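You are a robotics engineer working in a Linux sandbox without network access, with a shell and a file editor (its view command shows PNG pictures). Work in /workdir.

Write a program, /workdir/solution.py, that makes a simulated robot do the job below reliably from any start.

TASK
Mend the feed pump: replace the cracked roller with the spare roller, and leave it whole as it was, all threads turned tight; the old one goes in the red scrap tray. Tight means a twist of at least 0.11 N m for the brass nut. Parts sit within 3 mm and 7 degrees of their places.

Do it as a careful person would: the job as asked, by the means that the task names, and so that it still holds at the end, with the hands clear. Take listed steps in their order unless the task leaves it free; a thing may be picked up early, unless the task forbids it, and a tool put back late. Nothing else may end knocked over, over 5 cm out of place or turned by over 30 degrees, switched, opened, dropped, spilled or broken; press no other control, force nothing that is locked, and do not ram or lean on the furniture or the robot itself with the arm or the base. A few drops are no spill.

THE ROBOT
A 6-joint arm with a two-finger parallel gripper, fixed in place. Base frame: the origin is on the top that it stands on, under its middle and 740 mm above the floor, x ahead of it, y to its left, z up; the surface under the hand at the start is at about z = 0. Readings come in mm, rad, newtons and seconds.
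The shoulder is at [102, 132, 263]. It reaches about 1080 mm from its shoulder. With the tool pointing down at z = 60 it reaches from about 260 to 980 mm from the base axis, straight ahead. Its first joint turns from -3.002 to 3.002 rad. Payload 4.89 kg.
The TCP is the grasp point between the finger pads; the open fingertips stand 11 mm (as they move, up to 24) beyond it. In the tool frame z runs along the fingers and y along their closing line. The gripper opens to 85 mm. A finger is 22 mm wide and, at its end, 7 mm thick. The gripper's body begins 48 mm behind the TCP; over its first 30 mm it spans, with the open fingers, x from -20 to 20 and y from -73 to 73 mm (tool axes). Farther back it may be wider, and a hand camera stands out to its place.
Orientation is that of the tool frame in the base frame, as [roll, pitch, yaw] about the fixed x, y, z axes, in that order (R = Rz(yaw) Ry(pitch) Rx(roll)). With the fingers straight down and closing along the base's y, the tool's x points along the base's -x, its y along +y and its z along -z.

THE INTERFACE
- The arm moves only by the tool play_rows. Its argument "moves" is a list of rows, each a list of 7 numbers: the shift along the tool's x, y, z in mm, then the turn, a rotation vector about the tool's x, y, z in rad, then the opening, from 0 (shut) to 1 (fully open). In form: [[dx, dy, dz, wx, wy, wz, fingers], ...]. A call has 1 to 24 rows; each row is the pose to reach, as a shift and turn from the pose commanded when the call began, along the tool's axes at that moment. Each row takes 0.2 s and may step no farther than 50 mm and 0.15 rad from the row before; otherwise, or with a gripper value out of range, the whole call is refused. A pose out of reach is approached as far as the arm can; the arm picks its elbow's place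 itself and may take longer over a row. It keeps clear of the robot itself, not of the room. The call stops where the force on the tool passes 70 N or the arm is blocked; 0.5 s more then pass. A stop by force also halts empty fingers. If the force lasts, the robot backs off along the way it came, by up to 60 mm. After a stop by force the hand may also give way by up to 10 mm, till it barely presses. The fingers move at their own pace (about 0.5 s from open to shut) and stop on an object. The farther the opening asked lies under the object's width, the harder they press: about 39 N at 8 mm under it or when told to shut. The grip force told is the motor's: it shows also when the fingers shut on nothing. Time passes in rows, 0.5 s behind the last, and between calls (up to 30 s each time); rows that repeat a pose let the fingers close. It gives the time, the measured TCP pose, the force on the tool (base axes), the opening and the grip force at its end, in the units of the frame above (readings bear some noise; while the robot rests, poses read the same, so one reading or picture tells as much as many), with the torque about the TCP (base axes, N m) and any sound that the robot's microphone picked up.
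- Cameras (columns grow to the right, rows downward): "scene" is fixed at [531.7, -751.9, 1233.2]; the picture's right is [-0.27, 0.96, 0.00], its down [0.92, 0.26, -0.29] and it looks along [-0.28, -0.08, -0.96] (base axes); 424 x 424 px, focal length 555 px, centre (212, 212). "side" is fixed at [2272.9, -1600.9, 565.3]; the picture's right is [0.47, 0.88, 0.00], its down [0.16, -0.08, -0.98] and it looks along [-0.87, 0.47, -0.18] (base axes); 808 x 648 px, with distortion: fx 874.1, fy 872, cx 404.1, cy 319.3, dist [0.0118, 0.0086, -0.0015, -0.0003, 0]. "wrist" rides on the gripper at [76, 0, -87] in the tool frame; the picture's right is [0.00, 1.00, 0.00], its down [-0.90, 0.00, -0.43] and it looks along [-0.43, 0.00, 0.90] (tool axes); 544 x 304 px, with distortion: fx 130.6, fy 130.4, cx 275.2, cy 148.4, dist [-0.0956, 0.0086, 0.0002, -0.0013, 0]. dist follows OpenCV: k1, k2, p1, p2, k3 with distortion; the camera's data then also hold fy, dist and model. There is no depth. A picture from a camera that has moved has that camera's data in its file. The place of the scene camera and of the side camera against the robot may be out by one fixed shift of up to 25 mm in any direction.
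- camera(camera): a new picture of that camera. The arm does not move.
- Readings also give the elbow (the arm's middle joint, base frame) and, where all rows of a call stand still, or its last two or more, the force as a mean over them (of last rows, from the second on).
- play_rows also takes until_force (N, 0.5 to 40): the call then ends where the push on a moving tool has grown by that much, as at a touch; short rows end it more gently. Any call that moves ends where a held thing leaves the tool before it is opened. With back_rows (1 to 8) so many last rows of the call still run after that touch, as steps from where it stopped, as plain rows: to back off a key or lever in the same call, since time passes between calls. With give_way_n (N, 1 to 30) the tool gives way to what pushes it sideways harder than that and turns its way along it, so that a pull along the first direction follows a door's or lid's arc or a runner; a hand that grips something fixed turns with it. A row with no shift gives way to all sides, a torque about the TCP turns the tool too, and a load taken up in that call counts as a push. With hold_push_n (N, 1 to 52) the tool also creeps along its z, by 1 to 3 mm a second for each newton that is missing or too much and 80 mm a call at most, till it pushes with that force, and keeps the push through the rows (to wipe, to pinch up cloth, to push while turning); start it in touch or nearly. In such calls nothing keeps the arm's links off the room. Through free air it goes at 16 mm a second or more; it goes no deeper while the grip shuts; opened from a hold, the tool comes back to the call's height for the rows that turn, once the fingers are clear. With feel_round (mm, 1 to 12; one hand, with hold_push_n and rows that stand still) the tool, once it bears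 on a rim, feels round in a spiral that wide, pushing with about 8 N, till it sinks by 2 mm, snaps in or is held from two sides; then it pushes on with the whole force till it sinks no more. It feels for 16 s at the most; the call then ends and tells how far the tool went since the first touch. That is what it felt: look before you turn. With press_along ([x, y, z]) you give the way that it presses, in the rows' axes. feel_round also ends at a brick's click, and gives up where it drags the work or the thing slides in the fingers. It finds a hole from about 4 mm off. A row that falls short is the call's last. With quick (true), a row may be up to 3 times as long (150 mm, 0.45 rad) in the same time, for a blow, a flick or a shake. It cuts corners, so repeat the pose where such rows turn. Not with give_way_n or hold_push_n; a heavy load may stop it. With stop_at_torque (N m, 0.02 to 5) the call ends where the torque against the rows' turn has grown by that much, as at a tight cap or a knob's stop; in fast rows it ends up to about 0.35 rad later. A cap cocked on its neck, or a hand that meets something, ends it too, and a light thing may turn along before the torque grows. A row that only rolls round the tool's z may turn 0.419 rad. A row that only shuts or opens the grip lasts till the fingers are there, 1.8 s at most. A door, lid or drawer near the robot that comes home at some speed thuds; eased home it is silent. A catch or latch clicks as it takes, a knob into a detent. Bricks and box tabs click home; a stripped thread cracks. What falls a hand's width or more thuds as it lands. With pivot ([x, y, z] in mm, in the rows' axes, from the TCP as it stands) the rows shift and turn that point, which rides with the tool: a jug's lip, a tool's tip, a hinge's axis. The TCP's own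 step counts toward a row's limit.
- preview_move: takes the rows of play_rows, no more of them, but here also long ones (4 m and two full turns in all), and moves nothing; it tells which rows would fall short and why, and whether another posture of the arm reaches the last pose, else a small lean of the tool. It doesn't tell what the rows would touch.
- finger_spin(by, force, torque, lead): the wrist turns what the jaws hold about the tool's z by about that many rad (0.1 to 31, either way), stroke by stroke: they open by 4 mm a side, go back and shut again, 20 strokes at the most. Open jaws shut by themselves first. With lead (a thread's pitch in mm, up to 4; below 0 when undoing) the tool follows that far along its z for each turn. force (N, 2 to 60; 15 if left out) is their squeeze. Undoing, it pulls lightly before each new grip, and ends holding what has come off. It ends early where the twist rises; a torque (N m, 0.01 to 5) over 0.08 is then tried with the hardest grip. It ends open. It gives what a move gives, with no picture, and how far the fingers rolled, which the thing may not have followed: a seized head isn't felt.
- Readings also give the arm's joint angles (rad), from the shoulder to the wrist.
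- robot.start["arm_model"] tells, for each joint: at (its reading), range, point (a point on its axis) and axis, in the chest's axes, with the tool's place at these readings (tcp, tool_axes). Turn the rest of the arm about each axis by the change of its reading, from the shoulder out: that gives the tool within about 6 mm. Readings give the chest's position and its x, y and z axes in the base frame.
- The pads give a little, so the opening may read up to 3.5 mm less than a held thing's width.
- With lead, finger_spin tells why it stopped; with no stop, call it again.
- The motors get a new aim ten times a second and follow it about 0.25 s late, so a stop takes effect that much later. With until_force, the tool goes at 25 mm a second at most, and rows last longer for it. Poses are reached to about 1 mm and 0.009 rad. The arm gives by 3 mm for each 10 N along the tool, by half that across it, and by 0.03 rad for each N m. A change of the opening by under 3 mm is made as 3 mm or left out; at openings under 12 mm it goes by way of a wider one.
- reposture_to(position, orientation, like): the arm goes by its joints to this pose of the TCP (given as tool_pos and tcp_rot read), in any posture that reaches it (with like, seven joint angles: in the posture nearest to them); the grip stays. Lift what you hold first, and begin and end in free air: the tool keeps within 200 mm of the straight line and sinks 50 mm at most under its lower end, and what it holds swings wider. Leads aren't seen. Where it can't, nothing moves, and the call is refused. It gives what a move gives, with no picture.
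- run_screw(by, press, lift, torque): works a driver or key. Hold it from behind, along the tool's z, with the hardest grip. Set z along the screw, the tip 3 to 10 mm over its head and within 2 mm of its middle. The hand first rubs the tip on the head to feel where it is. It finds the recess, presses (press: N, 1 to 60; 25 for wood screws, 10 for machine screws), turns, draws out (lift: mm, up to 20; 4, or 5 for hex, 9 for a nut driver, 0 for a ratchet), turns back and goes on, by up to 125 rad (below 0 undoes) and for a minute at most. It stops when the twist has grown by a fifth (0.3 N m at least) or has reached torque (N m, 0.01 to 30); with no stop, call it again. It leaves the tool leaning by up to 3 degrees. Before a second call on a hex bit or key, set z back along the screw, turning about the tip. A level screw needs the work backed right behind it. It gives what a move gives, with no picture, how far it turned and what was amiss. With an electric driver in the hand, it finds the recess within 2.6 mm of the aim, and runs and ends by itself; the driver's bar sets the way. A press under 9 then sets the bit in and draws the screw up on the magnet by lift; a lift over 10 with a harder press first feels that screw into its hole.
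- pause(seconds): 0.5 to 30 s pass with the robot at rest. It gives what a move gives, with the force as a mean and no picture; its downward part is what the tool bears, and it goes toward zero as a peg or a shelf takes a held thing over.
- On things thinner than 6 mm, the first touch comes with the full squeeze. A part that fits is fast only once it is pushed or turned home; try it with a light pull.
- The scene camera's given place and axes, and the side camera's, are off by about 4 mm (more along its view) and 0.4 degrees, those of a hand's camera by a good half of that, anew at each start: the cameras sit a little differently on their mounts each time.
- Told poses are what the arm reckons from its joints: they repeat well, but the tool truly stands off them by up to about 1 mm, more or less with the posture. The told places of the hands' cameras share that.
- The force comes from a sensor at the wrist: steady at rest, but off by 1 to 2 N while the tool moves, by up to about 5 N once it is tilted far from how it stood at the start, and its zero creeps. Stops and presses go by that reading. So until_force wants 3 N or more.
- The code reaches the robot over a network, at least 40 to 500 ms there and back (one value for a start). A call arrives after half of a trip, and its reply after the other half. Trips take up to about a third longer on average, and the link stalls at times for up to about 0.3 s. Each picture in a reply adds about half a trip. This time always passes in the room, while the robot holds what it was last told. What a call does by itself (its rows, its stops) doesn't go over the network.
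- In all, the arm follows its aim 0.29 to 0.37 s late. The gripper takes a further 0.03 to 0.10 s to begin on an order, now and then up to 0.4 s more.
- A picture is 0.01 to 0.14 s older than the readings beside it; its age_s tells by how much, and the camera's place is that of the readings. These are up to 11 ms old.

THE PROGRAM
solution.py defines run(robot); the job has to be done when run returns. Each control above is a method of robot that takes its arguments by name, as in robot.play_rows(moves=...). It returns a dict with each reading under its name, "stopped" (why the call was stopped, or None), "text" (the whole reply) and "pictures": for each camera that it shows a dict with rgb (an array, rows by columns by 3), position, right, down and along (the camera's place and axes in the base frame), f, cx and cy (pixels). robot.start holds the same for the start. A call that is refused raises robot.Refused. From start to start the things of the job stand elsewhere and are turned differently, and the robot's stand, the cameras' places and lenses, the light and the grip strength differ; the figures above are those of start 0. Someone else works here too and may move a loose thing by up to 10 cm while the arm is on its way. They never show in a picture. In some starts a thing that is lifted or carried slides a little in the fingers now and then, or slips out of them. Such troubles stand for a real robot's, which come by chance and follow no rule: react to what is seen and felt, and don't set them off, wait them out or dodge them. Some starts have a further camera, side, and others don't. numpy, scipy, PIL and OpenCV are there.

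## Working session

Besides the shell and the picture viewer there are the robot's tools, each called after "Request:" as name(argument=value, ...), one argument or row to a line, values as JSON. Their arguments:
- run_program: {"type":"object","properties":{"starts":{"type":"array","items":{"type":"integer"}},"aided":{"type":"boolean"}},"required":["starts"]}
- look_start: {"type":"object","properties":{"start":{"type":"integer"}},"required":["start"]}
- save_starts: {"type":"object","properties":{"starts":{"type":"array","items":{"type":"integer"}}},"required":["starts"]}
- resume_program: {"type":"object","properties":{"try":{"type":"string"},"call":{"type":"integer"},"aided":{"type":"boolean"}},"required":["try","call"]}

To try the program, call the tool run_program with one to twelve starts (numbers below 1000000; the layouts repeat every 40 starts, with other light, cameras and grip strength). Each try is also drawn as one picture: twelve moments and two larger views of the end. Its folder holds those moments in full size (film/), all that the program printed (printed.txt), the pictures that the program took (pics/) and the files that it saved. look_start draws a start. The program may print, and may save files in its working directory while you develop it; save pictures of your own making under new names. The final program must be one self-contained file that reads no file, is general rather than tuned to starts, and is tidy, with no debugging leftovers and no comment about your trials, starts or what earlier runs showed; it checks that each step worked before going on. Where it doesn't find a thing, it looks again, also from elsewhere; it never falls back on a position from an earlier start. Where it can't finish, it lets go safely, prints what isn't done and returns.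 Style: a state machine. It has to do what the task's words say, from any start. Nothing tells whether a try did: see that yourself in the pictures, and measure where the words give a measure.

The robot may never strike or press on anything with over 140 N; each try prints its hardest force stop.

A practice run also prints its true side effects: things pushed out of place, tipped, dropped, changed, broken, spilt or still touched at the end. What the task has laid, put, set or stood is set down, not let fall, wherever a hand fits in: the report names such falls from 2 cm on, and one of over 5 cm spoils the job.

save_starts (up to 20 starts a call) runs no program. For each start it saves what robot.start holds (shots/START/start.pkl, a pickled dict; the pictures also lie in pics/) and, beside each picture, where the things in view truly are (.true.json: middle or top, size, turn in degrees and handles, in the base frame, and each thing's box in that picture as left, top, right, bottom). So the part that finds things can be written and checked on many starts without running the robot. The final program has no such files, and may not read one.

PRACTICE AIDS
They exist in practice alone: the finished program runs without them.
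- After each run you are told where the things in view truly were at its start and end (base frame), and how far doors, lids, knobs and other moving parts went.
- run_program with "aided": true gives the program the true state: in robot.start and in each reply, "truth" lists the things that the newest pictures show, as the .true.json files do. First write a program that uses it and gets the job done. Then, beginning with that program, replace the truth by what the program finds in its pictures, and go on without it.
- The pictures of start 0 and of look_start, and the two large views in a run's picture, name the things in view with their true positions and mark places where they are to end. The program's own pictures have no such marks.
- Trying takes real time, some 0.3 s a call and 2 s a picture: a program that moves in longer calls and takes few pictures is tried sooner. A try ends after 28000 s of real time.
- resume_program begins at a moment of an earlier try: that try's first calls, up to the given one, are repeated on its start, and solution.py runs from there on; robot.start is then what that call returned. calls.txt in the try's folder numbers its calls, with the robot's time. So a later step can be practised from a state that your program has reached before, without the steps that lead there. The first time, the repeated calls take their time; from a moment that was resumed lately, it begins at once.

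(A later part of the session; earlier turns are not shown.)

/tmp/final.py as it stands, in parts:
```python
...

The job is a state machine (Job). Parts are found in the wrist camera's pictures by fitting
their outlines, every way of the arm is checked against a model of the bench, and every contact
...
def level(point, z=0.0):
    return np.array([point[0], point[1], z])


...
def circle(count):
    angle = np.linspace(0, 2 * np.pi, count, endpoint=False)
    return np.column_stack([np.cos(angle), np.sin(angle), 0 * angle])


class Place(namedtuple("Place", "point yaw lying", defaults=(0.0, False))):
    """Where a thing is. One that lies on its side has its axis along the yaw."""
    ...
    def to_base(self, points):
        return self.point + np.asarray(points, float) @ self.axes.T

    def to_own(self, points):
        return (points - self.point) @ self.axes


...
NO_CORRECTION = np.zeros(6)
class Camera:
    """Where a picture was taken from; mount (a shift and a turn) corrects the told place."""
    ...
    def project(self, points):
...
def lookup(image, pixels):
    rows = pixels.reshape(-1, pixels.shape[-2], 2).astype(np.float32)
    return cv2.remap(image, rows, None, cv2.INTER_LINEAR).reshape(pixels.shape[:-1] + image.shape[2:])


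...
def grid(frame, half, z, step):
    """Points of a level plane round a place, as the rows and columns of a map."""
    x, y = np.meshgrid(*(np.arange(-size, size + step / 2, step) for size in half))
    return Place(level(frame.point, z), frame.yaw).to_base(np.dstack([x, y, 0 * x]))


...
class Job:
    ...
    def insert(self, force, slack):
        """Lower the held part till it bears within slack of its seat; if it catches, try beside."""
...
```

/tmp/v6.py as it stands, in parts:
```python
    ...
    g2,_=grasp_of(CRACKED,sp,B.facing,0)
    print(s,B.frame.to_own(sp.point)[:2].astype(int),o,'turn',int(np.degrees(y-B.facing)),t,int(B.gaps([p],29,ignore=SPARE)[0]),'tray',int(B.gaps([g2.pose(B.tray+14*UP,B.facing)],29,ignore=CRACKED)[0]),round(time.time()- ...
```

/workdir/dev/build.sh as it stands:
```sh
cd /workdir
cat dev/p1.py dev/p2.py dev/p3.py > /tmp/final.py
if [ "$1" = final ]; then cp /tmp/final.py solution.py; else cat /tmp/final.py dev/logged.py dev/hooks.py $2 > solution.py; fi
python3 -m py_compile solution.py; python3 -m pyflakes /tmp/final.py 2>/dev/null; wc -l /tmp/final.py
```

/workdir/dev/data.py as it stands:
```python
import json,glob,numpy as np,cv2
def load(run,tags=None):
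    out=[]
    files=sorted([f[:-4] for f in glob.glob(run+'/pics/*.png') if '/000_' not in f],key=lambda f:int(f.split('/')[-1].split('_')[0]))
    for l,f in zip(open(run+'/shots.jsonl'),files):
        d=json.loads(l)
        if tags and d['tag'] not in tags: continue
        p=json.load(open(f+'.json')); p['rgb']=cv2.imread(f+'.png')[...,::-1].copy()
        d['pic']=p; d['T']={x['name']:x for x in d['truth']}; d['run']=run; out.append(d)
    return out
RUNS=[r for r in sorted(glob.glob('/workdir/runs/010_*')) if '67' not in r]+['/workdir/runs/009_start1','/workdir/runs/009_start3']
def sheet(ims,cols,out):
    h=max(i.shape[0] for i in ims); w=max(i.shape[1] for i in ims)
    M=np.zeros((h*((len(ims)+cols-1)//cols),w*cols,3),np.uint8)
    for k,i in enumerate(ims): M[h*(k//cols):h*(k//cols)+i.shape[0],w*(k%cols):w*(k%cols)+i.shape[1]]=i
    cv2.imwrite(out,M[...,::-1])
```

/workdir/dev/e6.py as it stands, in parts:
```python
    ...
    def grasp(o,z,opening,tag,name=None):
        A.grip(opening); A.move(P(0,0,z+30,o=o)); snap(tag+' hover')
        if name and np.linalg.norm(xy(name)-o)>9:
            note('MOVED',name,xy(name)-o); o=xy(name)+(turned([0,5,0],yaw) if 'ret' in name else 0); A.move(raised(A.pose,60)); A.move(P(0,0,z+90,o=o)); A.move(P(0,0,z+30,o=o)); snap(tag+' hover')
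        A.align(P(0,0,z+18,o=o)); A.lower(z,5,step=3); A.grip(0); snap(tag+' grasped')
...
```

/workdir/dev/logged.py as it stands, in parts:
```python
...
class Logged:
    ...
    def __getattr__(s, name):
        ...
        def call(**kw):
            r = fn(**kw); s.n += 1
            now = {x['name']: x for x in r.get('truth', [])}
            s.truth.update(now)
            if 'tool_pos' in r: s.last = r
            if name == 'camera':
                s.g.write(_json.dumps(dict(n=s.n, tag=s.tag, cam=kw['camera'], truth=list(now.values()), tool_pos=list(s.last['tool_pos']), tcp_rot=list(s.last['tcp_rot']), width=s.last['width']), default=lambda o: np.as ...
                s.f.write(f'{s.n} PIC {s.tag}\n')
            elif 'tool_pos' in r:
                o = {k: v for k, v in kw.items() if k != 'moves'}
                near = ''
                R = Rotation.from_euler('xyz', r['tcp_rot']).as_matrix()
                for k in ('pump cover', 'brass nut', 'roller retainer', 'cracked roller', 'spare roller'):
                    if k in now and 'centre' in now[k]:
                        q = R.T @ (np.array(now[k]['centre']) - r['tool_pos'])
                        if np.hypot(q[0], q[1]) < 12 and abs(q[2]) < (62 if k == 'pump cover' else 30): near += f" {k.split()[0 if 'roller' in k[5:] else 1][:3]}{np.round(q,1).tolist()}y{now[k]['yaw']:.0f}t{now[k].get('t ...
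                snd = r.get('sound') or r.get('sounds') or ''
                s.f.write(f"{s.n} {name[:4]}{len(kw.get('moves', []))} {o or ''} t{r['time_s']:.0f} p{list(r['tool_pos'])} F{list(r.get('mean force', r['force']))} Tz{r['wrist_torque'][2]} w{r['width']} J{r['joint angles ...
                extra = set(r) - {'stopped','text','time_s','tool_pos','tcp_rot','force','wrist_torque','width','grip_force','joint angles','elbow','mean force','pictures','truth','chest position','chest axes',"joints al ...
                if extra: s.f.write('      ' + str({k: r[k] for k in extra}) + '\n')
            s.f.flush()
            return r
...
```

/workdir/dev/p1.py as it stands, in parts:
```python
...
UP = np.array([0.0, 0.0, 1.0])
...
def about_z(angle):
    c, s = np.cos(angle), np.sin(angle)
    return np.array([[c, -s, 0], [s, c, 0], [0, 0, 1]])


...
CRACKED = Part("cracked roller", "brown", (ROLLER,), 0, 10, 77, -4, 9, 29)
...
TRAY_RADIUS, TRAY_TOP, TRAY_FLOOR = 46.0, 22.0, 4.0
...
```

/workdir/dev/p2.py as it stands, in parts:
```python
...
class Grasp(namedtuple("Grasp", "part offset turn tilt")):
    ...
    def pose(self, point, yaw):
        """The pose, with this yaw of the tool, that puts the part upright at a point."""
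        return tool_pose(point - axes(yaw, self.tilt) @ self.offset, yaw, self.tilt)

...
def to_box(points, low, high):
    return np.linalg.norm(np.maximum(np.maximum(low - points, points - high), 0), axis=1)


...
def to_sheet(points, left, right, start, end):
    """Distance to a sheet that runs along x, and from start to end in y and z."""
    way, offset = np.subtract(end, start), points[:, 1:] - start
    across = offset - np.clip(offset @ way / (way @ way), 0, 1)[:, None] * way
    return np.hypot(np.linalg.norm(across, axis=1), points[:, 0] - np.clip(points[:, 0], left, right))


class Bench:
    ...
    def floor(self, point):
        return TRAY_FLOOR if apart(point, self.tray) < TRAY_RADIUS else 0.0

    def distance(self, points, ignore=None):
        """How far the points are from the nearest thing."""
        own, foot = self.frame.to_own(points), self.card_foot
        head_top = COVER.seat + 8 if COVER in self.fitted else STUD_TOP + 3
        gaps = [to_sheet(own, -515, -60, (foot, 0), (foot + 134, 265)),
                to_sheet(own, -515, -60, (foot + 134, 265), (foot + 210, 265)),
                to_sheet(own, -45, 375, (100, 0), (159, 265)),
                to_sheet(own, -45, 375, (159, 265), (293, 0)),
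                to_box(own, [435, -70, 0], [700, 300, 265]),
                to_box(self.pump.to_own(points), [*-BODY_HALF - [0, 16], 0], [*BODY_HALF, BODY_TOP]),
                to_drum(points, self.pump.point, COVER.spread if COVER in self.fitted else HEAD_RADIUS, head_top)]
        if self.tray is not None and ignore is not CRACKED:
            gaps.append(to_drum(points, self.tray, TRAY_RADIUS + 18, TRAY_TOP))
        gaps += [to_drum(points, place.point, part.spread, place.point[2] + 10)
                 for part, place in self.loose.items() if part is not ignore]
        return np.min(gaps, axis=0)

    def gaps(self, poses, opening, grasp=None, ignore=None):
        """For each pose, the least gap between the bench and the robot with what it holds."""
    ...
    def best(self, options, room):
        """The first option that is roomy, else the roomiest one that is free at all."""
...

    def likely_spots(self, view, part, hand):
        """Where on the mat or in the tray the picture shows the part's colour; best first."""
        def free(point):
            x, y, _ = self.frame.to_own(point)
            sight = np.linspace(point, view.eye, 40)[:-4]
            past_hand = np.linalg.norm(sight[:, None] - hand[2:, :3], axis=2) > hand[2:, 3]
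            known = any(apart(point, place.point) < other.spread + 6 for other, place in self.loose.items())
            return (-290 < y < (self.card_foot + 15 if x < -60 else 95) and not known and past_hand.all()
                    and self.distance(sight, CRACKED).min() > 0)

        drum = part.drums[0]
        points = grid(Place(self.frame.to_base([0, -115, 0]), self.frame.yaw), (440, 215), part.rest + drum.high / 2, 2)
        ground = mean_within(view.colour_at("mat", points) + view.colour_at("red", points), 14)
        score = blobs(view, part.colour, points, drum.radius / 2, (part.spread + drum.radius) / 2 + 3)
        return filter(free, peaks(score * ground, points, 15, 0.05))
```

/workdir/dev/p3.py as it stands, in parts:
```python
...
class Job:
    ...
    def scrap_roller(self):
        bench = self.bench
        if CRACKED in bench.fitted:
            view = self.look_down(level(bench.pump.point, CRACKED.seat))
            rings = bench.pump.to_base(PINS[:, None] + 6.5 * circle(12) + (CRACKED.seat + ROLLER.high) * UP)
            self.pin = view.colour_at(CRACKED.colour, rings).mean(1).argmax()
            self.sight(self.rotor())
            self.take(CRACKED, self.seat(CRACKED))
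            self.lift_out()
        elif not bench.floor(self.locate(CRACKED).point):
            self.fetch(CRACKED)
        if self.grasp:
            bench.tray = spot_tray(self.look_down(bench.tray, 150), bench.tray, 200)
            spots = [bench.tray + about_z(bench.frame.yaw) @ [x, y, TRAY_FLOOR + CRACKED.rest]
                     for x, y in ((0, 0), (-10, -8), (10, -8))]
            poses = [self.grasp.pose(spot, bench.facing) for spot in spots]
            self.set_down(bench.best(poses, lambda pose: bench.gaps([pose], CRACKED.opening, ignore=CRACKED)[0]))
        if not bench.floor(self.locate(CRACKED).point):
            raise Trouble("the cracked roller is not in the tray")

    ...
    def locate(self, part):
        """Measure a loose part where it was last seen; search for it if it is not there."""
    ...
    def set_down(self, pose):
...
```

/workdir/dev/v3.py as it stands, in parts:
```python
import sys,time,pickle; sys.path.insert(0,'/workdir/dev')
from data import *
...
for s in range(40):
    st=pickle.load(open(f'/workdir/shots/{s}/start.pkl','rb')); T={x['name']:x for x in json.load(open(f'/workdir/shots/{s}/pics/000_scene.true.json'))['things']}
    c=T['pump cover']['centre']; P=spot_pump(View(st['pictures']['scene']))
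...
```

View /tmp/a.png

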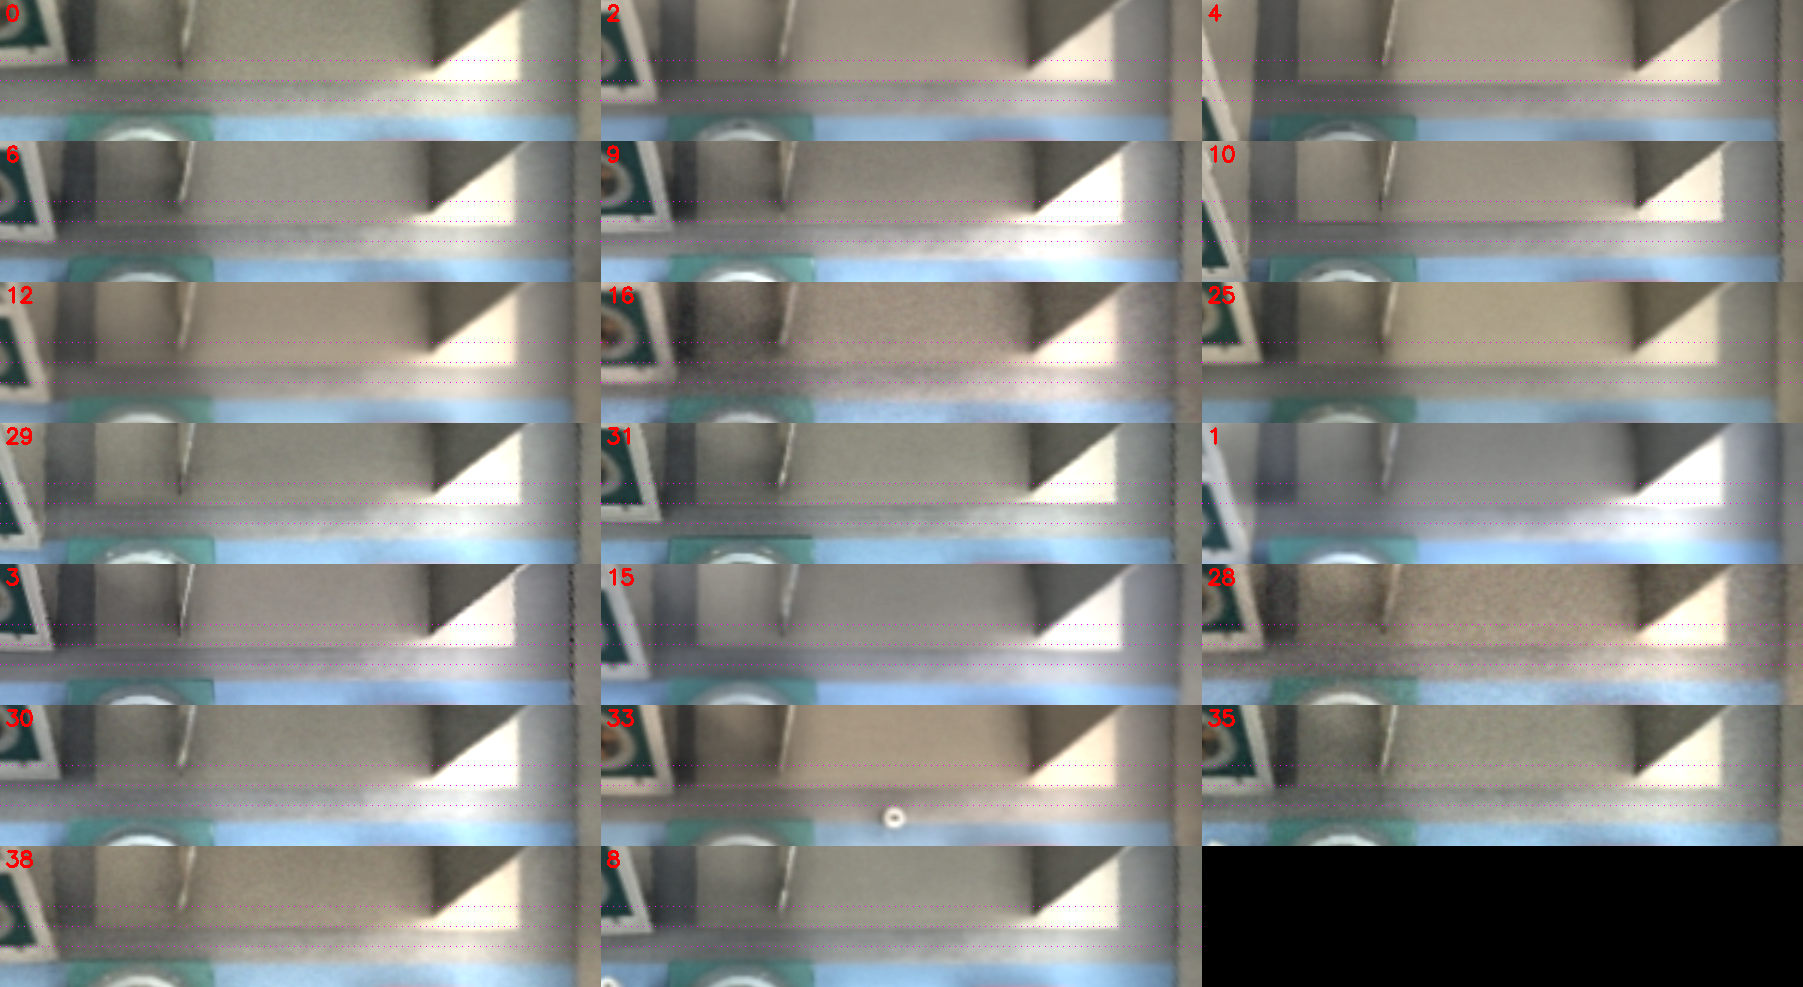

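```bash
cd /workdir; cat > /tmp/v8.py <<'E'
import sys,time,pickle,re; sys.path.insert(0,'/workdir/dev')
from data import *
exec(open('/tmp/final.py').read())
ims=[]
for s in (17,4,2,25,21,19):
    st=pickle.load(open(f'/workdir/shots/{s}/start.pkl','rb'))
    T={x['name']:x for x in json.load(open(f'/workdir/shots/{s}/pics/000_scene.true.json'))['things']}
    F=Place(level(T['pump cover']['centre']),np.radians(T['pump cover']['yaw'])); p=st['pictures']['wrist']; C=Camera(p,NO_CORRECTION)
    im=cv2.resize(p['rgb'],None,fx=1.7,fy=1.7,interpolation=cv2.INTER_CUBIC)
    for y,col in ((159,(255,0,255)),(140,(0,255,0))):
        for q in (C.project(F.to_base(np.linspace((-45,y,265),(375,y,265),43)))+.5)*1.7: cv2.circle(im,tuple(q.astype(int).tolist()),1,col,-1)
    for q in (C.project(F.to_base(np.linspace((-45,293,0),(375,293,0),43)))+.5)*1.7: cv2.circle(im,tuple(q.astype(int).tolist()),1,(255,0,0),-1)
    cv2.putText(im,f'{s} {F.to_own(C.eye).astype(int)}',(5,20),0,0.7,(255,0,0),2); ims.append(im[:400])
sheet(ims,2,'/tmp/a.png')
E
python3 /tmp/v8.py
```

```text
(no output)
```

View /tmp/a.png

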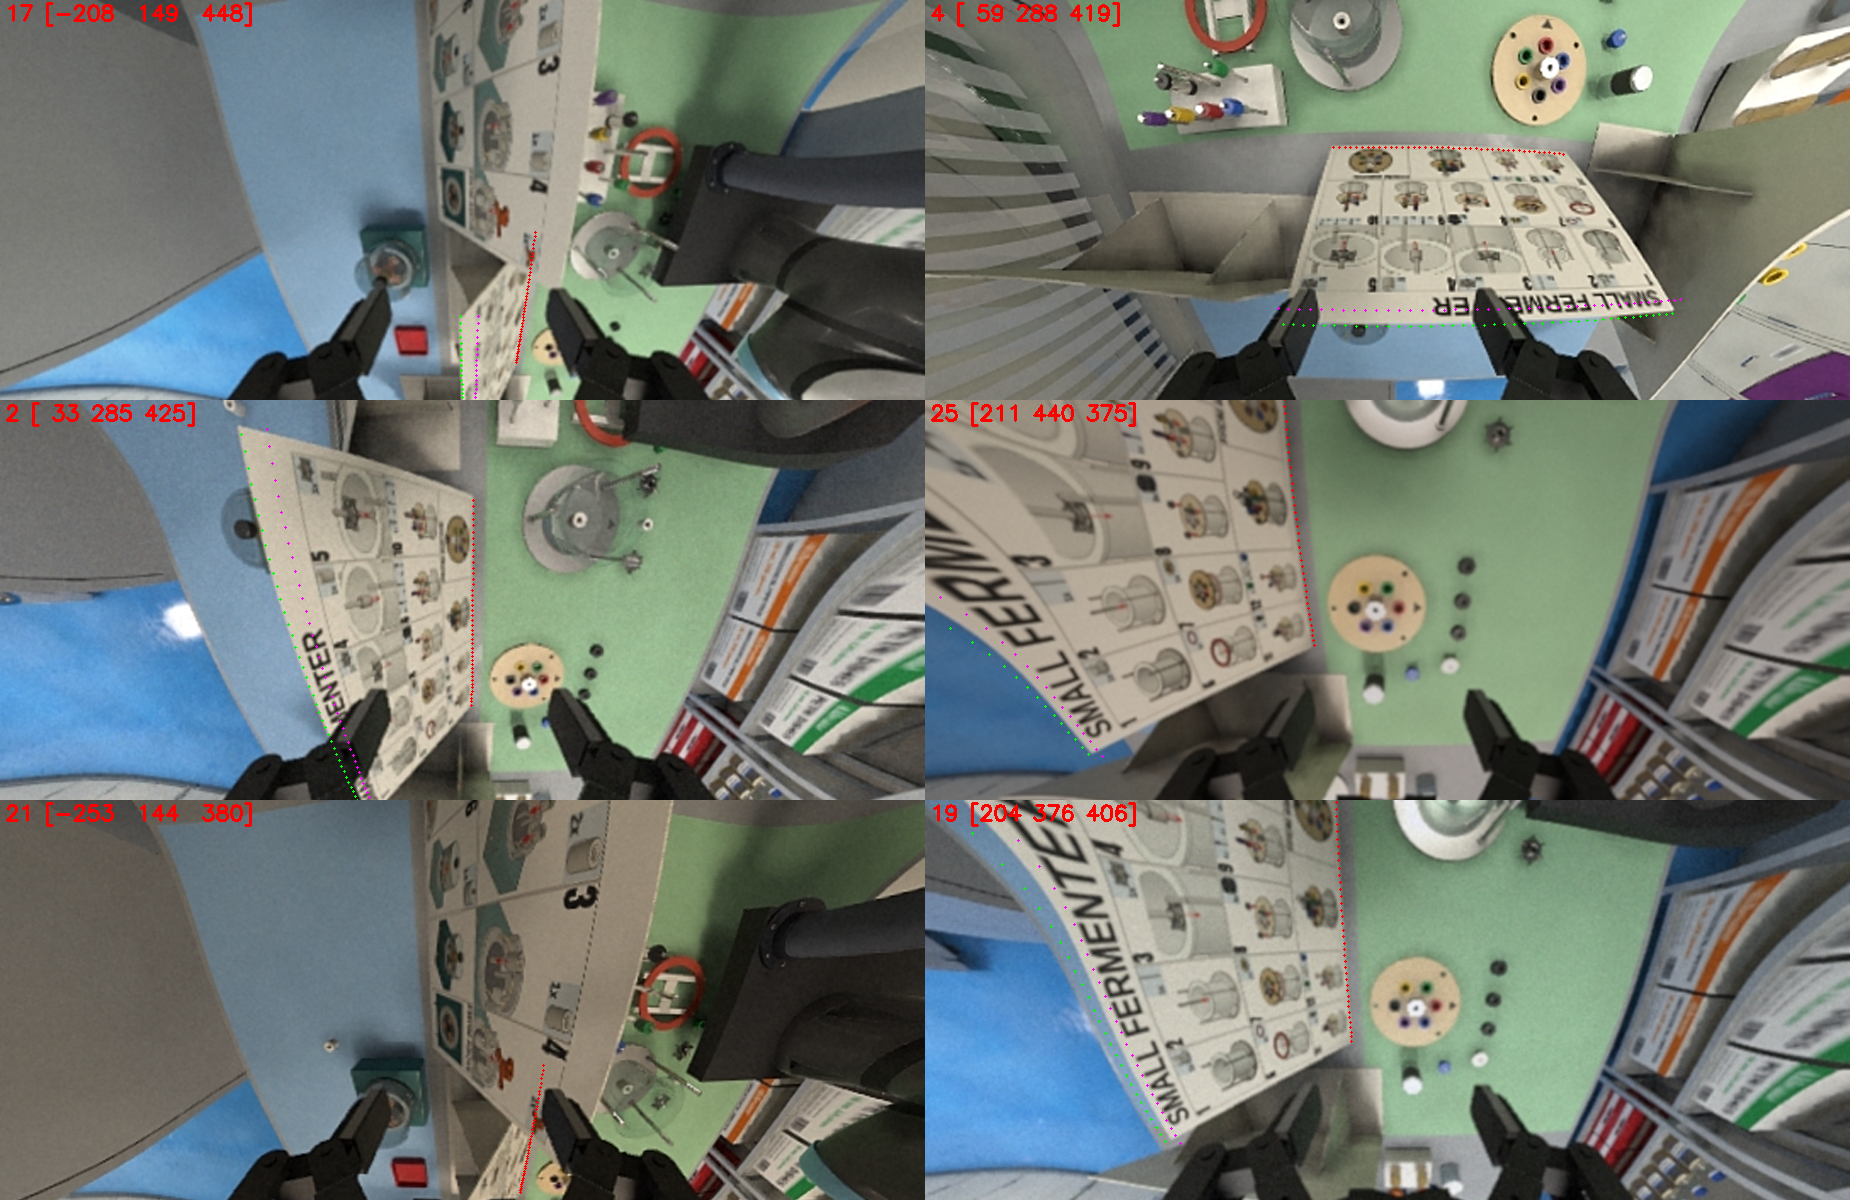

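```bash
cd /workdir; cat > /tmp/v8.py <<'E'
import sys,time,pickle,re; sys.path.insert(0,'/workdir/dev')
from data import *
exec(open('/tmp/final.py').read())
ims=[]
for s in (17,21,14,11,27,10,32,8):
    st=pickle.load(open(f'/workdir/shots/{s}/start.pkl','rb'))
    T={x['name']:x for x in json.load(open(f'/workdir/shots/{s}/pics/000_scene.true.json'))['things']}
    F=Place(level(T['pump cover']['centre']),np.radians(T['pump cover']['yaw'])); p=st['pictures']['wrist']; C=Camera(p,NO_CORRECTION)
    row=[]
    for z,y0 in ((0,70),(260,225)):
        g=grid(Place(F.to_base([-290,y0,0]),F.yaw),(270,70),z,1.2)[::-1]; im=lookup(p['rgb'],C.project(g)).copy()
        for k in (-40,0,40): im[int((70-k)/1.2),::6]=(255,0,255)
        row.append(im)
    im=np.hstack(row); cv2.putText(im,f'{s} {F.to_own(C.eye).astype(int)}',(5,15),0,0.5,(255,0,0),2); ims.append(im)
sheet(ims,2,'/tmp/a.png')
E
python3 /tmp/v8.py
```

```text
(no output)
```

View /tmp/a.png

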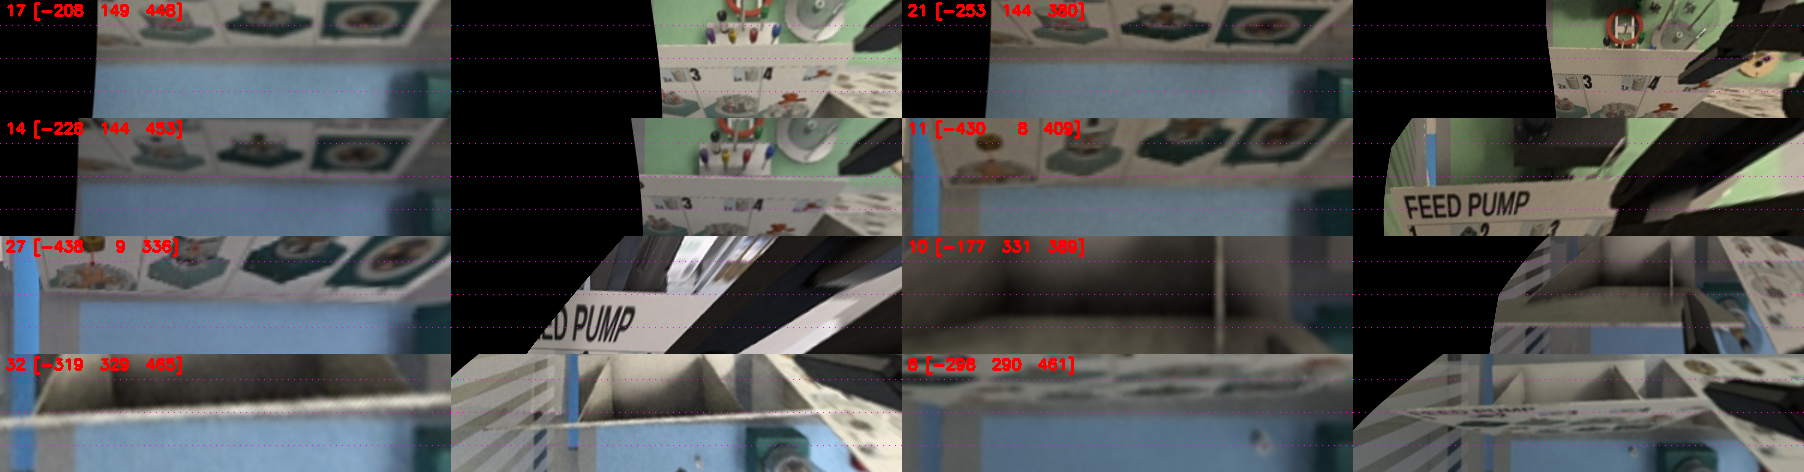

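```bash
cd /workdir; python3 - <<'E'
s=open('dev/p2.py').read()
a=s.index('        gaps = [to_sheet'); b=s.index('                to_box(own, [435')
s=s[:a]+'''        gaps = [to_sheet(own, -520, -60, (foot - 4, 0), (foot + 148, 261)),
                to_sheet(own, -520, -60, (foot + 148, 261), (foot + 170, 261)),
                to_sheet(own, -45, 378, (100, 0), (139, 261)),
                to_sheet(own, -45, 378, (139, 261), (296, 0)),
'''+s[b:]
s=s.replace('''    def likely_spots''','''    def plan_scrapping(self, grasp):
        """A pose that puts the held part in the tray; the hand may lean away from the cards."""
        spot = self.tray + about_z(self.frame.yaw) @ [0, -5, TRAY_FLOOR + grasp.part.rest]
        poses = [grasp._replace(tilt=tilt).pose(spot, self.facing) for tilt in (0, 0.1, 0.2, 0.3)]
        return self.best(poses, lambda pose: self.gaps([pose], grasp.part.opening, ignore=CRACKED)[0] - 6)

    def likely_spots''')
open('dev/p2.py','w').write(s)
s=open('dev/p3.py').read()
a=s.index('            spots = [bench.tray + about_z'); b=s.index('        if not bench.floor(self.locate(CRACKED).point):\n            raise')
s=s[:a]+"            self.set_down(bench.plan_scrapping(self.grasp))\n"+s[b:]
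open('dev/p3.py','w').write(s)
s=open('/tmp/v6.py').read()
s=s.replace("int(B.gaps([g2.pose(B.tray+14*UP,B.facing)],29,ignore=CRACKED)[0])","B.plan_scrapping(g2)[4]")
open('/tmp/v6.py','w').write(s)
E
sh dev/build.sh; python3 /tmp/v6.py | sed 's/, /,/g' | awk '{$4="";print}' | cut -c1-120 | sed 's/\[(.*)\]//' | paste - - 
```

```text
1166 /tmp/final.py
0 [-151 -74]  turn 0 0 23 tray 0.1 0.4	1 [-195 -54]  turn 0 0 26 tray 0.1 0.2
2 [-201 -85]  turn 0 0 32 tray 0.1 0.2	3 [-208 -45]  turn 0 0 30 tray 0.1 0.1
4 [ -57   turn 0 0 17 tray 0.1 0.2	5 [ -65   turn 0 0 10 tray 0.1 0.7
6 [-198 -68]  turn 0 0 27 tray 0.1 0.2	7 [-118 -100]  turn 0 0 12 tray 0.1 0.4
8 [-129 40]  turn 0 0.35 8 tray 0.1 0.2	9 [-99 -75]  turn 74 0 9 tray 0.1 0.3
10 [-173 -63]  turn 0 0 26 tray 0.1 0.1	11 [ -65   turn 0 0 17 tray 0.1 0.8
12 [-222 -42]  turn 0 0 42 tray 0.1 0.2	13 [ -70   turn 0 0 15 tray 0.1 0.6
14 [180 6]  turn 59 0.35 9 tray 0.1 0.5	15 [ 73   turn 0 0 32 tray 0.1 0.1
16 [-166 -68]  turn 0 0 35 tray 0.1 0.1	17 [108 -1]  turn -120 -0.2 8 tray 0.1 0.4
18 [ -93   turn 0 0 20 tray 0.1 0.7	19 [133 -20]  turn 0 0.2 12 tray 0.1 0.4
20 [173 45]  turn 0 0.35 16 tray 0.1 0.5	21 [ -93   turn 0 0 19 tray 0.1 0.6
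22 [173 0]  turn 0 0.2 8 tray 0.1 0.4	23 [-185 -23]  turn 0 0 27 tray 0.1 0.2
24 [ -25   turn 29 0 12 tray 0.1 0.6	25 [-99 -44]  turn 74 0 9 tray 0.1 0.3
26 [-131 -29]  turn 0 0 10 tray 0.1 0.3	27 [-108 -22]  turn 59 0 8 tray 0.1 0.4
28 [-146 -21]  turn 0 0 17 tray 0.2 0.1	29 [-142 -39]  turn 0 0 19 tray 0.1 0.1
30 [ -62   turn -150 0.2 9 tray 0.1 0.5	31 [-121 -96]  turn 0 0 11 tray 0.1 0.1
32 [-189 -26]  turn 0 0 33 tray 0.1 0.1	33 [148 68]  turn 164 -0.35 14 tray 0.1 0.5
34 [-123 -121]  turn -45 0 11 tray 0.1 0.8	35 [-122 34]  turn -30 0.35 8 tray 0.1 0.3
36 [132 16]  turn 0 0.2 10 tray 0.1 0.5	37 [-167 -78]  turn 0 0 26 tray 0.1 0.1
38 [-228 7]  turn 0 0.2 23 tray 0.2 0.2	39 [-132 -131]  turn 0 0 28 tray 0.1 0.6
```

Request:
run_program(
  starts=[3,19],
  aided=true,
)

```text
start 3: the program ran to its end; ended at 558 s after 286 calls; force stops 0; side effects: none; picture: runs/011_start3/film.png
truly, at the start (base frame, mm): spare roller middle [805.0, -43.0, 10.0], turned 43.0 degrees; pump roller middle [748.0, 185.0, 77.0], turned 90.0 degrees; pump roller middle [748.0, 145.0, 77.0], turned 90.0 degrees; roller retainer middle [766.0, 165.0, 95.0], turned 90.0 degrees; brass nut middle [760.0, 165.0, 110.0], turned 90.0 degrees; pump cover middle [760.0, 165.0, 98.0], turned 90.0 degrees; cracked roller middle [783.0, 165.0, 77.0], turned 90.0 degrees; red scrap tray inside top [765.0, 435.0, 4.0], turned 90.0 degrees; head plate middle [345.0, 465.0, 16.0], turned -90.0 degrees; thumb nut middle [200.0, 397.0, 8.0], turned -90.0 degrees; fermenter leaflet middle [564.0, 330.0, 133.0], turned -90.0 degrees; fermenter vessel middle [300.0, 155.0, 68.0], turned -90.0 degrees; impeller middle [172.0, 215.0, 9.0], turned -90.0 degrees
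truly, at the end (base frame, mm): spare roller middle [783.0, 166.0, 77.0], turned 43.0 degrees; pump roller middle [749.0, 185.0, 77.0], turned 90.0 degrees; pump roller middle [749.0, 146.0, 77.0], turned 90.0 degrees; roller retainer middle [766.0, 166.0, 95.0], turned 90.0 degrees; brass nut middle [760.0, 165.0, 110.0], turned 163.0 degrees; pump cover middle [760.0, 165.0, 98.0], turned 89.0 degrees; cracked roller middle [769.0, 433.0, 14.0], turned 90.0 degrees; red scrap tray inside top [765.0, 435.0, 4.0], turned 90.0 degrees; feed pump middle [766.0, 166.0, 57.0], turned 90.0 degrees; fermenter leaflet middle [564.0, 330.0, 133.0], turned -90.0 degrees; scrap tray middle [765.0, 435.0, 11.0], turned 90.0 degrees; pump leaflet middle [559.0, -126.0, 133.0], turned 87.0 degrees
Could not unscrew the brass nut: there is no room for the arm
Could not press the cover home: the arm did not arrive (it fell short)
The pump is mended.

start 19: the program ran to its end; ended at 218 s after 108 calls; force stops 0; side effects: none; picture: runs/011_start19/film.png
truly, at the start (base frame, mm): spare roller middle [248.0, -780.0, 10.0], turned -24.0 degrees; pump roller middle [135.0, -749.0, 77.0], turned 0.0 degrees; pump roller middle [95.0, -749.0, 77.0], turned 0.0 degrees; roller retainer middle [115.0, -766.0, 95.0], turned 0.0 degrees; brass nut middle [115.0, -760.0, 110.0], turned 0.0 degrees; pump cover middle [115.0, -760.0, 98.0], turned 0.0 degrees; cracked roller middle [115.0, -783.0, 77.0], turned 0.0 degrees; red scrap tray inside top [385.0, -765.0, 4.0], turned 0.0 degrees; fermenter leaflet middle [280.0, -564.0, 133.0], turned 180.0 degrees; head plate middle [415.0, -345.0, 16.0], turned 180.0 degrees; thumb nut middle [347.0, -200.0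, 8.0], turned 180.0 degrees; fermenter vessel middle [105.0, -300.0, 68.0], turned -180.0 degrees; rotor leaflet middle [646.0, -620.0, 133.0], turned 90.0 degrees; impeller middle [165.0, -172.0, 9.0], turned 180.0 degrees
truly, at the end (base frame, mm): spare roller middle [248.0, -780.0, 10.0], turned -24.0 degrees; pump roller middle [135.0, -748.0, 77.0], turned 0.0 degrees; pump roller middle [95.0, -748.0, 77.0], turned 0.0 degrees; roller retainer middle [115.0, -765.0, 95.0], turned 0.0 degrees; brass nut middle [115.0, -760.0, 116.0], turned -121.0 degrees; pump cover middle [-64.0, -819.0, 43.0], turned 0.0 degrees; cracked roller middle [115.0, -783.0, 77.0], turned 0.0 degrees; red scrap tray inside top [385.0, -765.0, 4.0], turned 0.0 degrees; feed pump middle [115.0, -766.0, 57.0], turned 0.0 degrees; fermenter leaflet middle [280.0, -564.0, 133.0], turned 180.0 degrees; scrap tray middle [385.0, -765.0, 11.0], turned 0.0 degrees; pump leaflet middle [-180.0, -626.0, 133.0], turned 0.0 degrees; air sparger middle [-24.0, -415.0, 71.0], turned 180.0 degrees; acidity probe middle [-71.0, -414.0, 61.0], turned 180.0 degrees; oxygen probe middle [-119.0, -414.0, 61.0], turned 180.0 degrees; harvest tube middle [-47.0, -366.0, 63.0], turned -180.0 degrees
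Could not unscrew the brass nut: there is no room for the arm
Could not free the hand and look round again: there is no room for the arm
Could not free the hand and look round again: there is no room for the arm
Could not free the hand and look round again: there is no room for the arm
Could not free the hand and look round again: there is no room for the arm
Not done: unscrew the brass nut; lift the retainer off; put the cracked roller in the scrap tray; fit the spare roller; put the retainer back; screw the brass nut on tight; press the cover home; take the hand clear
```

```bash
cd /workdir; r=runs/011_start3; grep "# M\|TROUBLE" $r/trace.txt | sed 's/, /,/g' | cut -c6-140; n=$(grep -n "hold_push" $r/trace.txt | head -1 | cut -d: -f1); sed -n "$((n-3)),$((n+9))p" $r/trace.txt | cut -c1-200; grep -B4 TROUBLE runs/011_start19/trace.txt | head -8 | cut -c1-200
```

```text
M searchU spare_roller e0.57 c1.00 d[-0.0,1.9,0.0] err [-1.9,-0.7,0.0]
M searchL spare_roller e0.25 c0.71 d[-0.6,0.2,0.0] err [-3.7,-0.1,-1.0]
M sight cover e0.37 c1.00 d[-0.7,2.1,0.0] err [-1.9,-0.3,0.0]
M calibrate cover e0.42 c1.00 d[-2.1,2.1,0.0] err [0.2,1.8,0.0]
M calibrate cover e0.45 c1.00 d[-0.2,0.1,0.0] err [-1.8,-0.2,0.0]
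M calibrate cover e0.41 c1.00 d[2.0,2.2,0.0] err [0.3,-2.4,0.0]
M calibrate cover e0.33 c0.00 d[3.2,0.2,0.0] err [-1.7,-3.6,0.0]
M calibrate cover e0.37 c1.00 d[-2.8,0.1,0.0] err [-1.8,2.4,0.0]
M calibrate cover e0.39 c1.00 d[-1.2,4.7,0.0] err [2.8,0.9,0.0]
MOUNT [1.96,1.5,-3.51] [-0.06,0.05,0.05] 0.05
M sight cover e0.63 c1.00 d[0.0,2.3,0.0] err [0.4,-0.4,0.0]
M take cover e0.50 c1.00 d[-0.4,-0.0,0.0] err [0.4,0.1,0.0]
M locateU cover e0.46 c1.00 d[0.8,0.7,0.0] err [0.2,-1.0,0.0]
M sight brass_nut e0.60 c1.00 d[-0.1,-0.1,0.0] err [0.3,-0.2,0.5]
M take brass_nut e0.45 c1.00 d[0.5,0.2,0.0] err [0.5,-0.7,0.5]
TROUBLE there is no room for the arm
M locateU brass_nut e0.64 c1.00 d[-0.0,0.8,0.0] err [-0.0,-0.5,-0.5]
M locateL brass_nut e0.23 c0.99 d[0.4,3.1,0.0] err [2.3,-0.9,4.0]
M sight retainer e0.39 c1.00 d[0.5,3.8,0.0] err [0.1,-0.4,0.0] yaw -0.8
M take retainer e0.30 c0.95 d[-0.3,-0.2,0.0] err [-0.0,-0.1,0.0] yaw -0.8
M locateU retainer e0.49 c1.00 d[2.3,0.5,0.0] err [-0.3,0.0,0.0] yaw 0.4
M sight rotor e0.58 c0.96 d[0.2,-0.5,0.0] err [0.6,0.1,0.0] yaw 0.3
M take cracked_roller e0.35 c0.93 d[1.1,-0.4,0.0] err [0.3,-1.0,0.0]
M locateU cracked_roller e0.32 c1.00 d[-2.2,-0.3,0.0] err [-0.1,-0.2,0.0]
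M locateL cracked_roller e0.14 c0.94 d[-1.0,0.1,0.0] err [0.3,-1.3,-1.0]
M sight rotor e0.58 c0.96 d[0.2,0.1,0.0] err [0.7,-0.1,0.0] yaw -0.0
M locateU spare_roller e0.56 c1.00 d[-0.2,2.1,0.0] err [0.1,-0.5,0.0]
M locateL spare_roller e0.20 c0.78 d[0.8,2.5,0.0] err [0.5,-1.4,-1.0]
M take spare_roller e0.48 c0.75 d[1.1,0.3,0.0] err [0.4,-1.6,0.0]
M in_seat spare_roller e0.57 c0.93 d[0.4,0.5,0.0] err [0.2,-0.5,0.0]
M sight rotor e0.55 c0.94 d[-0.0,0.3,0.0] err [1.0,-0.0,0.0] yaw 0.4
M locateU retainer e0.47 c1.00 d[-0.2,-0.1,0.0] err [-0.4,0.2,0.0] yaw 0.5
M take retainer e0.39 c0.93 d[-0.1,0.2,0.0] err [-0.2,0.3,0.0] yaw 0.5
M check_grasp retainer e0.28 c0.86 d[0.0,0.0,-0.2] err [-0.4,-0.2,-0.8] yaw 0.4
M in_seat retainer e0.33 c1.00 d[0.5,0.0,0.0] err [-0.0,-0.3,0.0] yaw 0.4
M sight retainer e0.37 c1.00 d[0.6,0.0,0.0] err [-0.0,-0.3,0.0] yaw -0.7
M locateU brass_nut e0.66 c1.00 d[0.2,0.2,0.0] err [0.2,-0.7,-0.5]
M locateL brass_nut e0.23 c0.98 d[-0.8,2.5,0.0] err [2.5,0.4,4.0]
M take brass_nut e0.57 c1.00 d[0.7,-0.2,0.0] err [-0.0,-1.4,-0.5]
M fit_nut brass_nut e0.38 c1.00 d[0.0,0.0,0.5] err [-0.0,-0.6,1.0]
M in_seat brass_nut e0.62 c1.00 d[-0.1,-0.5,0.0] err [-0.6,-0.5,0.5]
M sight brass_nut e0.61 c1.00 d[-0.1,-0.6,0.0] err [-0.6,-0.5,0.5]
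M locateU cover e0.47 c1.00 d[-0.6,-0.3,0.0] err [-0.0,-0.4,0.0]
M take cover e0.46 c1.00 d[-0.2,0.3,0.0] err [0.2,-0.2,0.0]
TROUBLE the arm did not arrive (it fell short)
M in_seat cover e0.64 c1.00 d[3.0,2.0,0.0] err [-0.6,-0.5,0.0]
M sight cover e0.65 c1.00 d[3.0,1.9,0.0] err [-0.7,-0.5,0.0]
M take cover e0.46 c1.00 d[-0.8,0.2,0.0] err [-0.5,0.2,0.0]
M in_seat cover e0.61 c1.00 d[-0.5,0.2,0.0] err [0.5,-0.1,0.0]
263 play6  t520 p[760.4, 165.3, 220.8] F[0.5, 0.0, -0.6] Tz0.02 w24.0 J0.058 cov[0.2, -0.2, 54.8]y89t0  
264 play24 {'until_force': 8} t525 p[760.8, 165.5, 172.3] F[0.7, 0.1, -0.9] Tz0.02 w24.0 J0.058 cov[0.6, -0.4, 55.3]y89t0  
265 play14 {'until_force': 8} t528 p[761.1, 165.5, 154.4] F[0.5, -0.2, 1.1] Tz0.01 w24.0 J0.058 cov[0.9, 0.5, 55.4]y89t0  stopped in row 13: the force on the tool changed by as much as was asked; the 
266 play15 {'hold_push_n': 30} t532 p[760.7, 165.6, 153.1] F[-7.52, -0.98, 25.64] Tz0.01 w24.0 J0.058 cov[0.6, 0.5, 55.1]y89t0  
      {'heard': 'snap'}
267 play2  t535 p[760.7, 165.6, 153.1] F[0.96, -0.14, 0.08] Tz0.02 w42.0 J0.058 cov[0.6, 0.5, 55.1]y89t0  
268 play3  t536 p[760.7, 165.5, 170.4] F[1.1, -0.4, -0.8] Tz-0.01 w42.0 J0.058  
   # TROUBLE the arm did not arrive (it fell short)
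   # STATE recover
269 play3  t538 p[760.8, 165.5, 203.0] F[1.0, -0.7, -0.5] Tz0.0 w42.0 J0.058  
270 play4  t539 p[820.9, 160.4, 340.5] F[0.9, -0.7, -0.3] Tz0.0 w42.0 J0.03  
271 PIC recover
272 play5  t542 p[833.4, 163.2, 179.3] F[1.3, -0.4, 0.0] Tz0.02 w42.0 J0.033  
98 play3  t197 p[115.3, -760.2, 137.2] F[-0.17, -0.03, 0.35] Tz-0.02 w22.0 J-2.803 nut[-0.1, 0.3, 20.2]y-120t0  
99 play8  t199 p[115.4, -759.8, 167.2] F[-0.3, -0.3, -0.4] Tz0.0 w22.0 J-2.803 nut[-0.6, 0.7, 20.2]y-120t0  
100 play1  t200 p[115.3, -759.9, 158.3] F[-0.5, 0.7, 0.7] Tz0.0 w22.0 J-2.803 nut[-0.7, 0.6, 20.3]y-120t0  
   # > set_down 
   # TROUBLE there is no room for the arm
   # STATE recover
101 play1  t202 p[115.3, -760.0, 158.4] F[-0.5, 0.8, 0.8] Tz0.0 w22.0 J-2.803 nut[-0.8, 0.7, 20.4]y-120t0  
   # > set_down 
```

```bash
cd /workdir; grep "# M" runs/011_start19/trace.txt | sed 's/, /,/g' | cut -c6-140 | head -14; cat > /tmp/s1.py <<'E'
import sys; sys.path.insert(0,'/workdir/dev')
from data import *
ims=[]
for r in ('011_start3','011_start19'):
  for d in load('/workdir/runs/'+r,['calibrate'])[1:]:
    ims.append(cv2.resize(d['pic']['rgb'][40:200,205:345],None,fx=2,fy=2,interpolation=cv2.INTER_CUBIC))
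sheet(ims,6,'/tmp/a.png')
E
python3 /tmp/s1.py
```

```text
M searchU spare_roller e0.39 c1.00 d[-1.0,1.0,0.0] err [2.2,0.2,0.0]
M searchL spare_roller e0.21 c0.82 d[-1.7,0.8,0.0] err [1.5,-0.0,-1.0]
M sight cover e0.28 c1.00 d[0.2,-2.1,0.0] err [2.2,-0.2,0.0]
M calibrate cover e0.29 c1.00 d[-1.9,-1.1,0.0] err [0.3,-1.3,0.0]
M calibrate cover e0.30 c1.00 d[-0.0,-0.2,0.0] err [2.1,-0.4,0.0]
M calibrate cover e0.29 c0.99 d[-0.6,0.9,0.0] err [1.6,0.8,0.0]
M calibrate cover e0.25 c0.35 d[-7.6,-3.4,0.0] err [-5.4,-3.6,0.0]
M calibrate cover e0.32 c0.93 d[-0.5,0.4,0.0] err [1.7,0.2,0.0]
M calibrate cover e0.31 c1.00 d[0.1,-1.9,0.0] err [2.3,-2.1,0.0]
MOUNT [-1.0,0.56,-2.51] [-0.03,0.0,-0.06] 0.17
M sight cover e0.38 c1.00 d[-1.2,0.2,0.0] err [1.0,-0.0,0.0]
M take cover e0.32 c0.98 d[-0.2,-0.3,0.0] err [0.8,-0.4,0.0]
M locateU cover e0.41 c1.00 d[-0.0,0.8,0.0] err [1.5,0.2,0.0]
M sight brass_nut e0.58 c1.00 d[-0.2,-0.0,0.0] err [0.9,-0.0,0.5]
```

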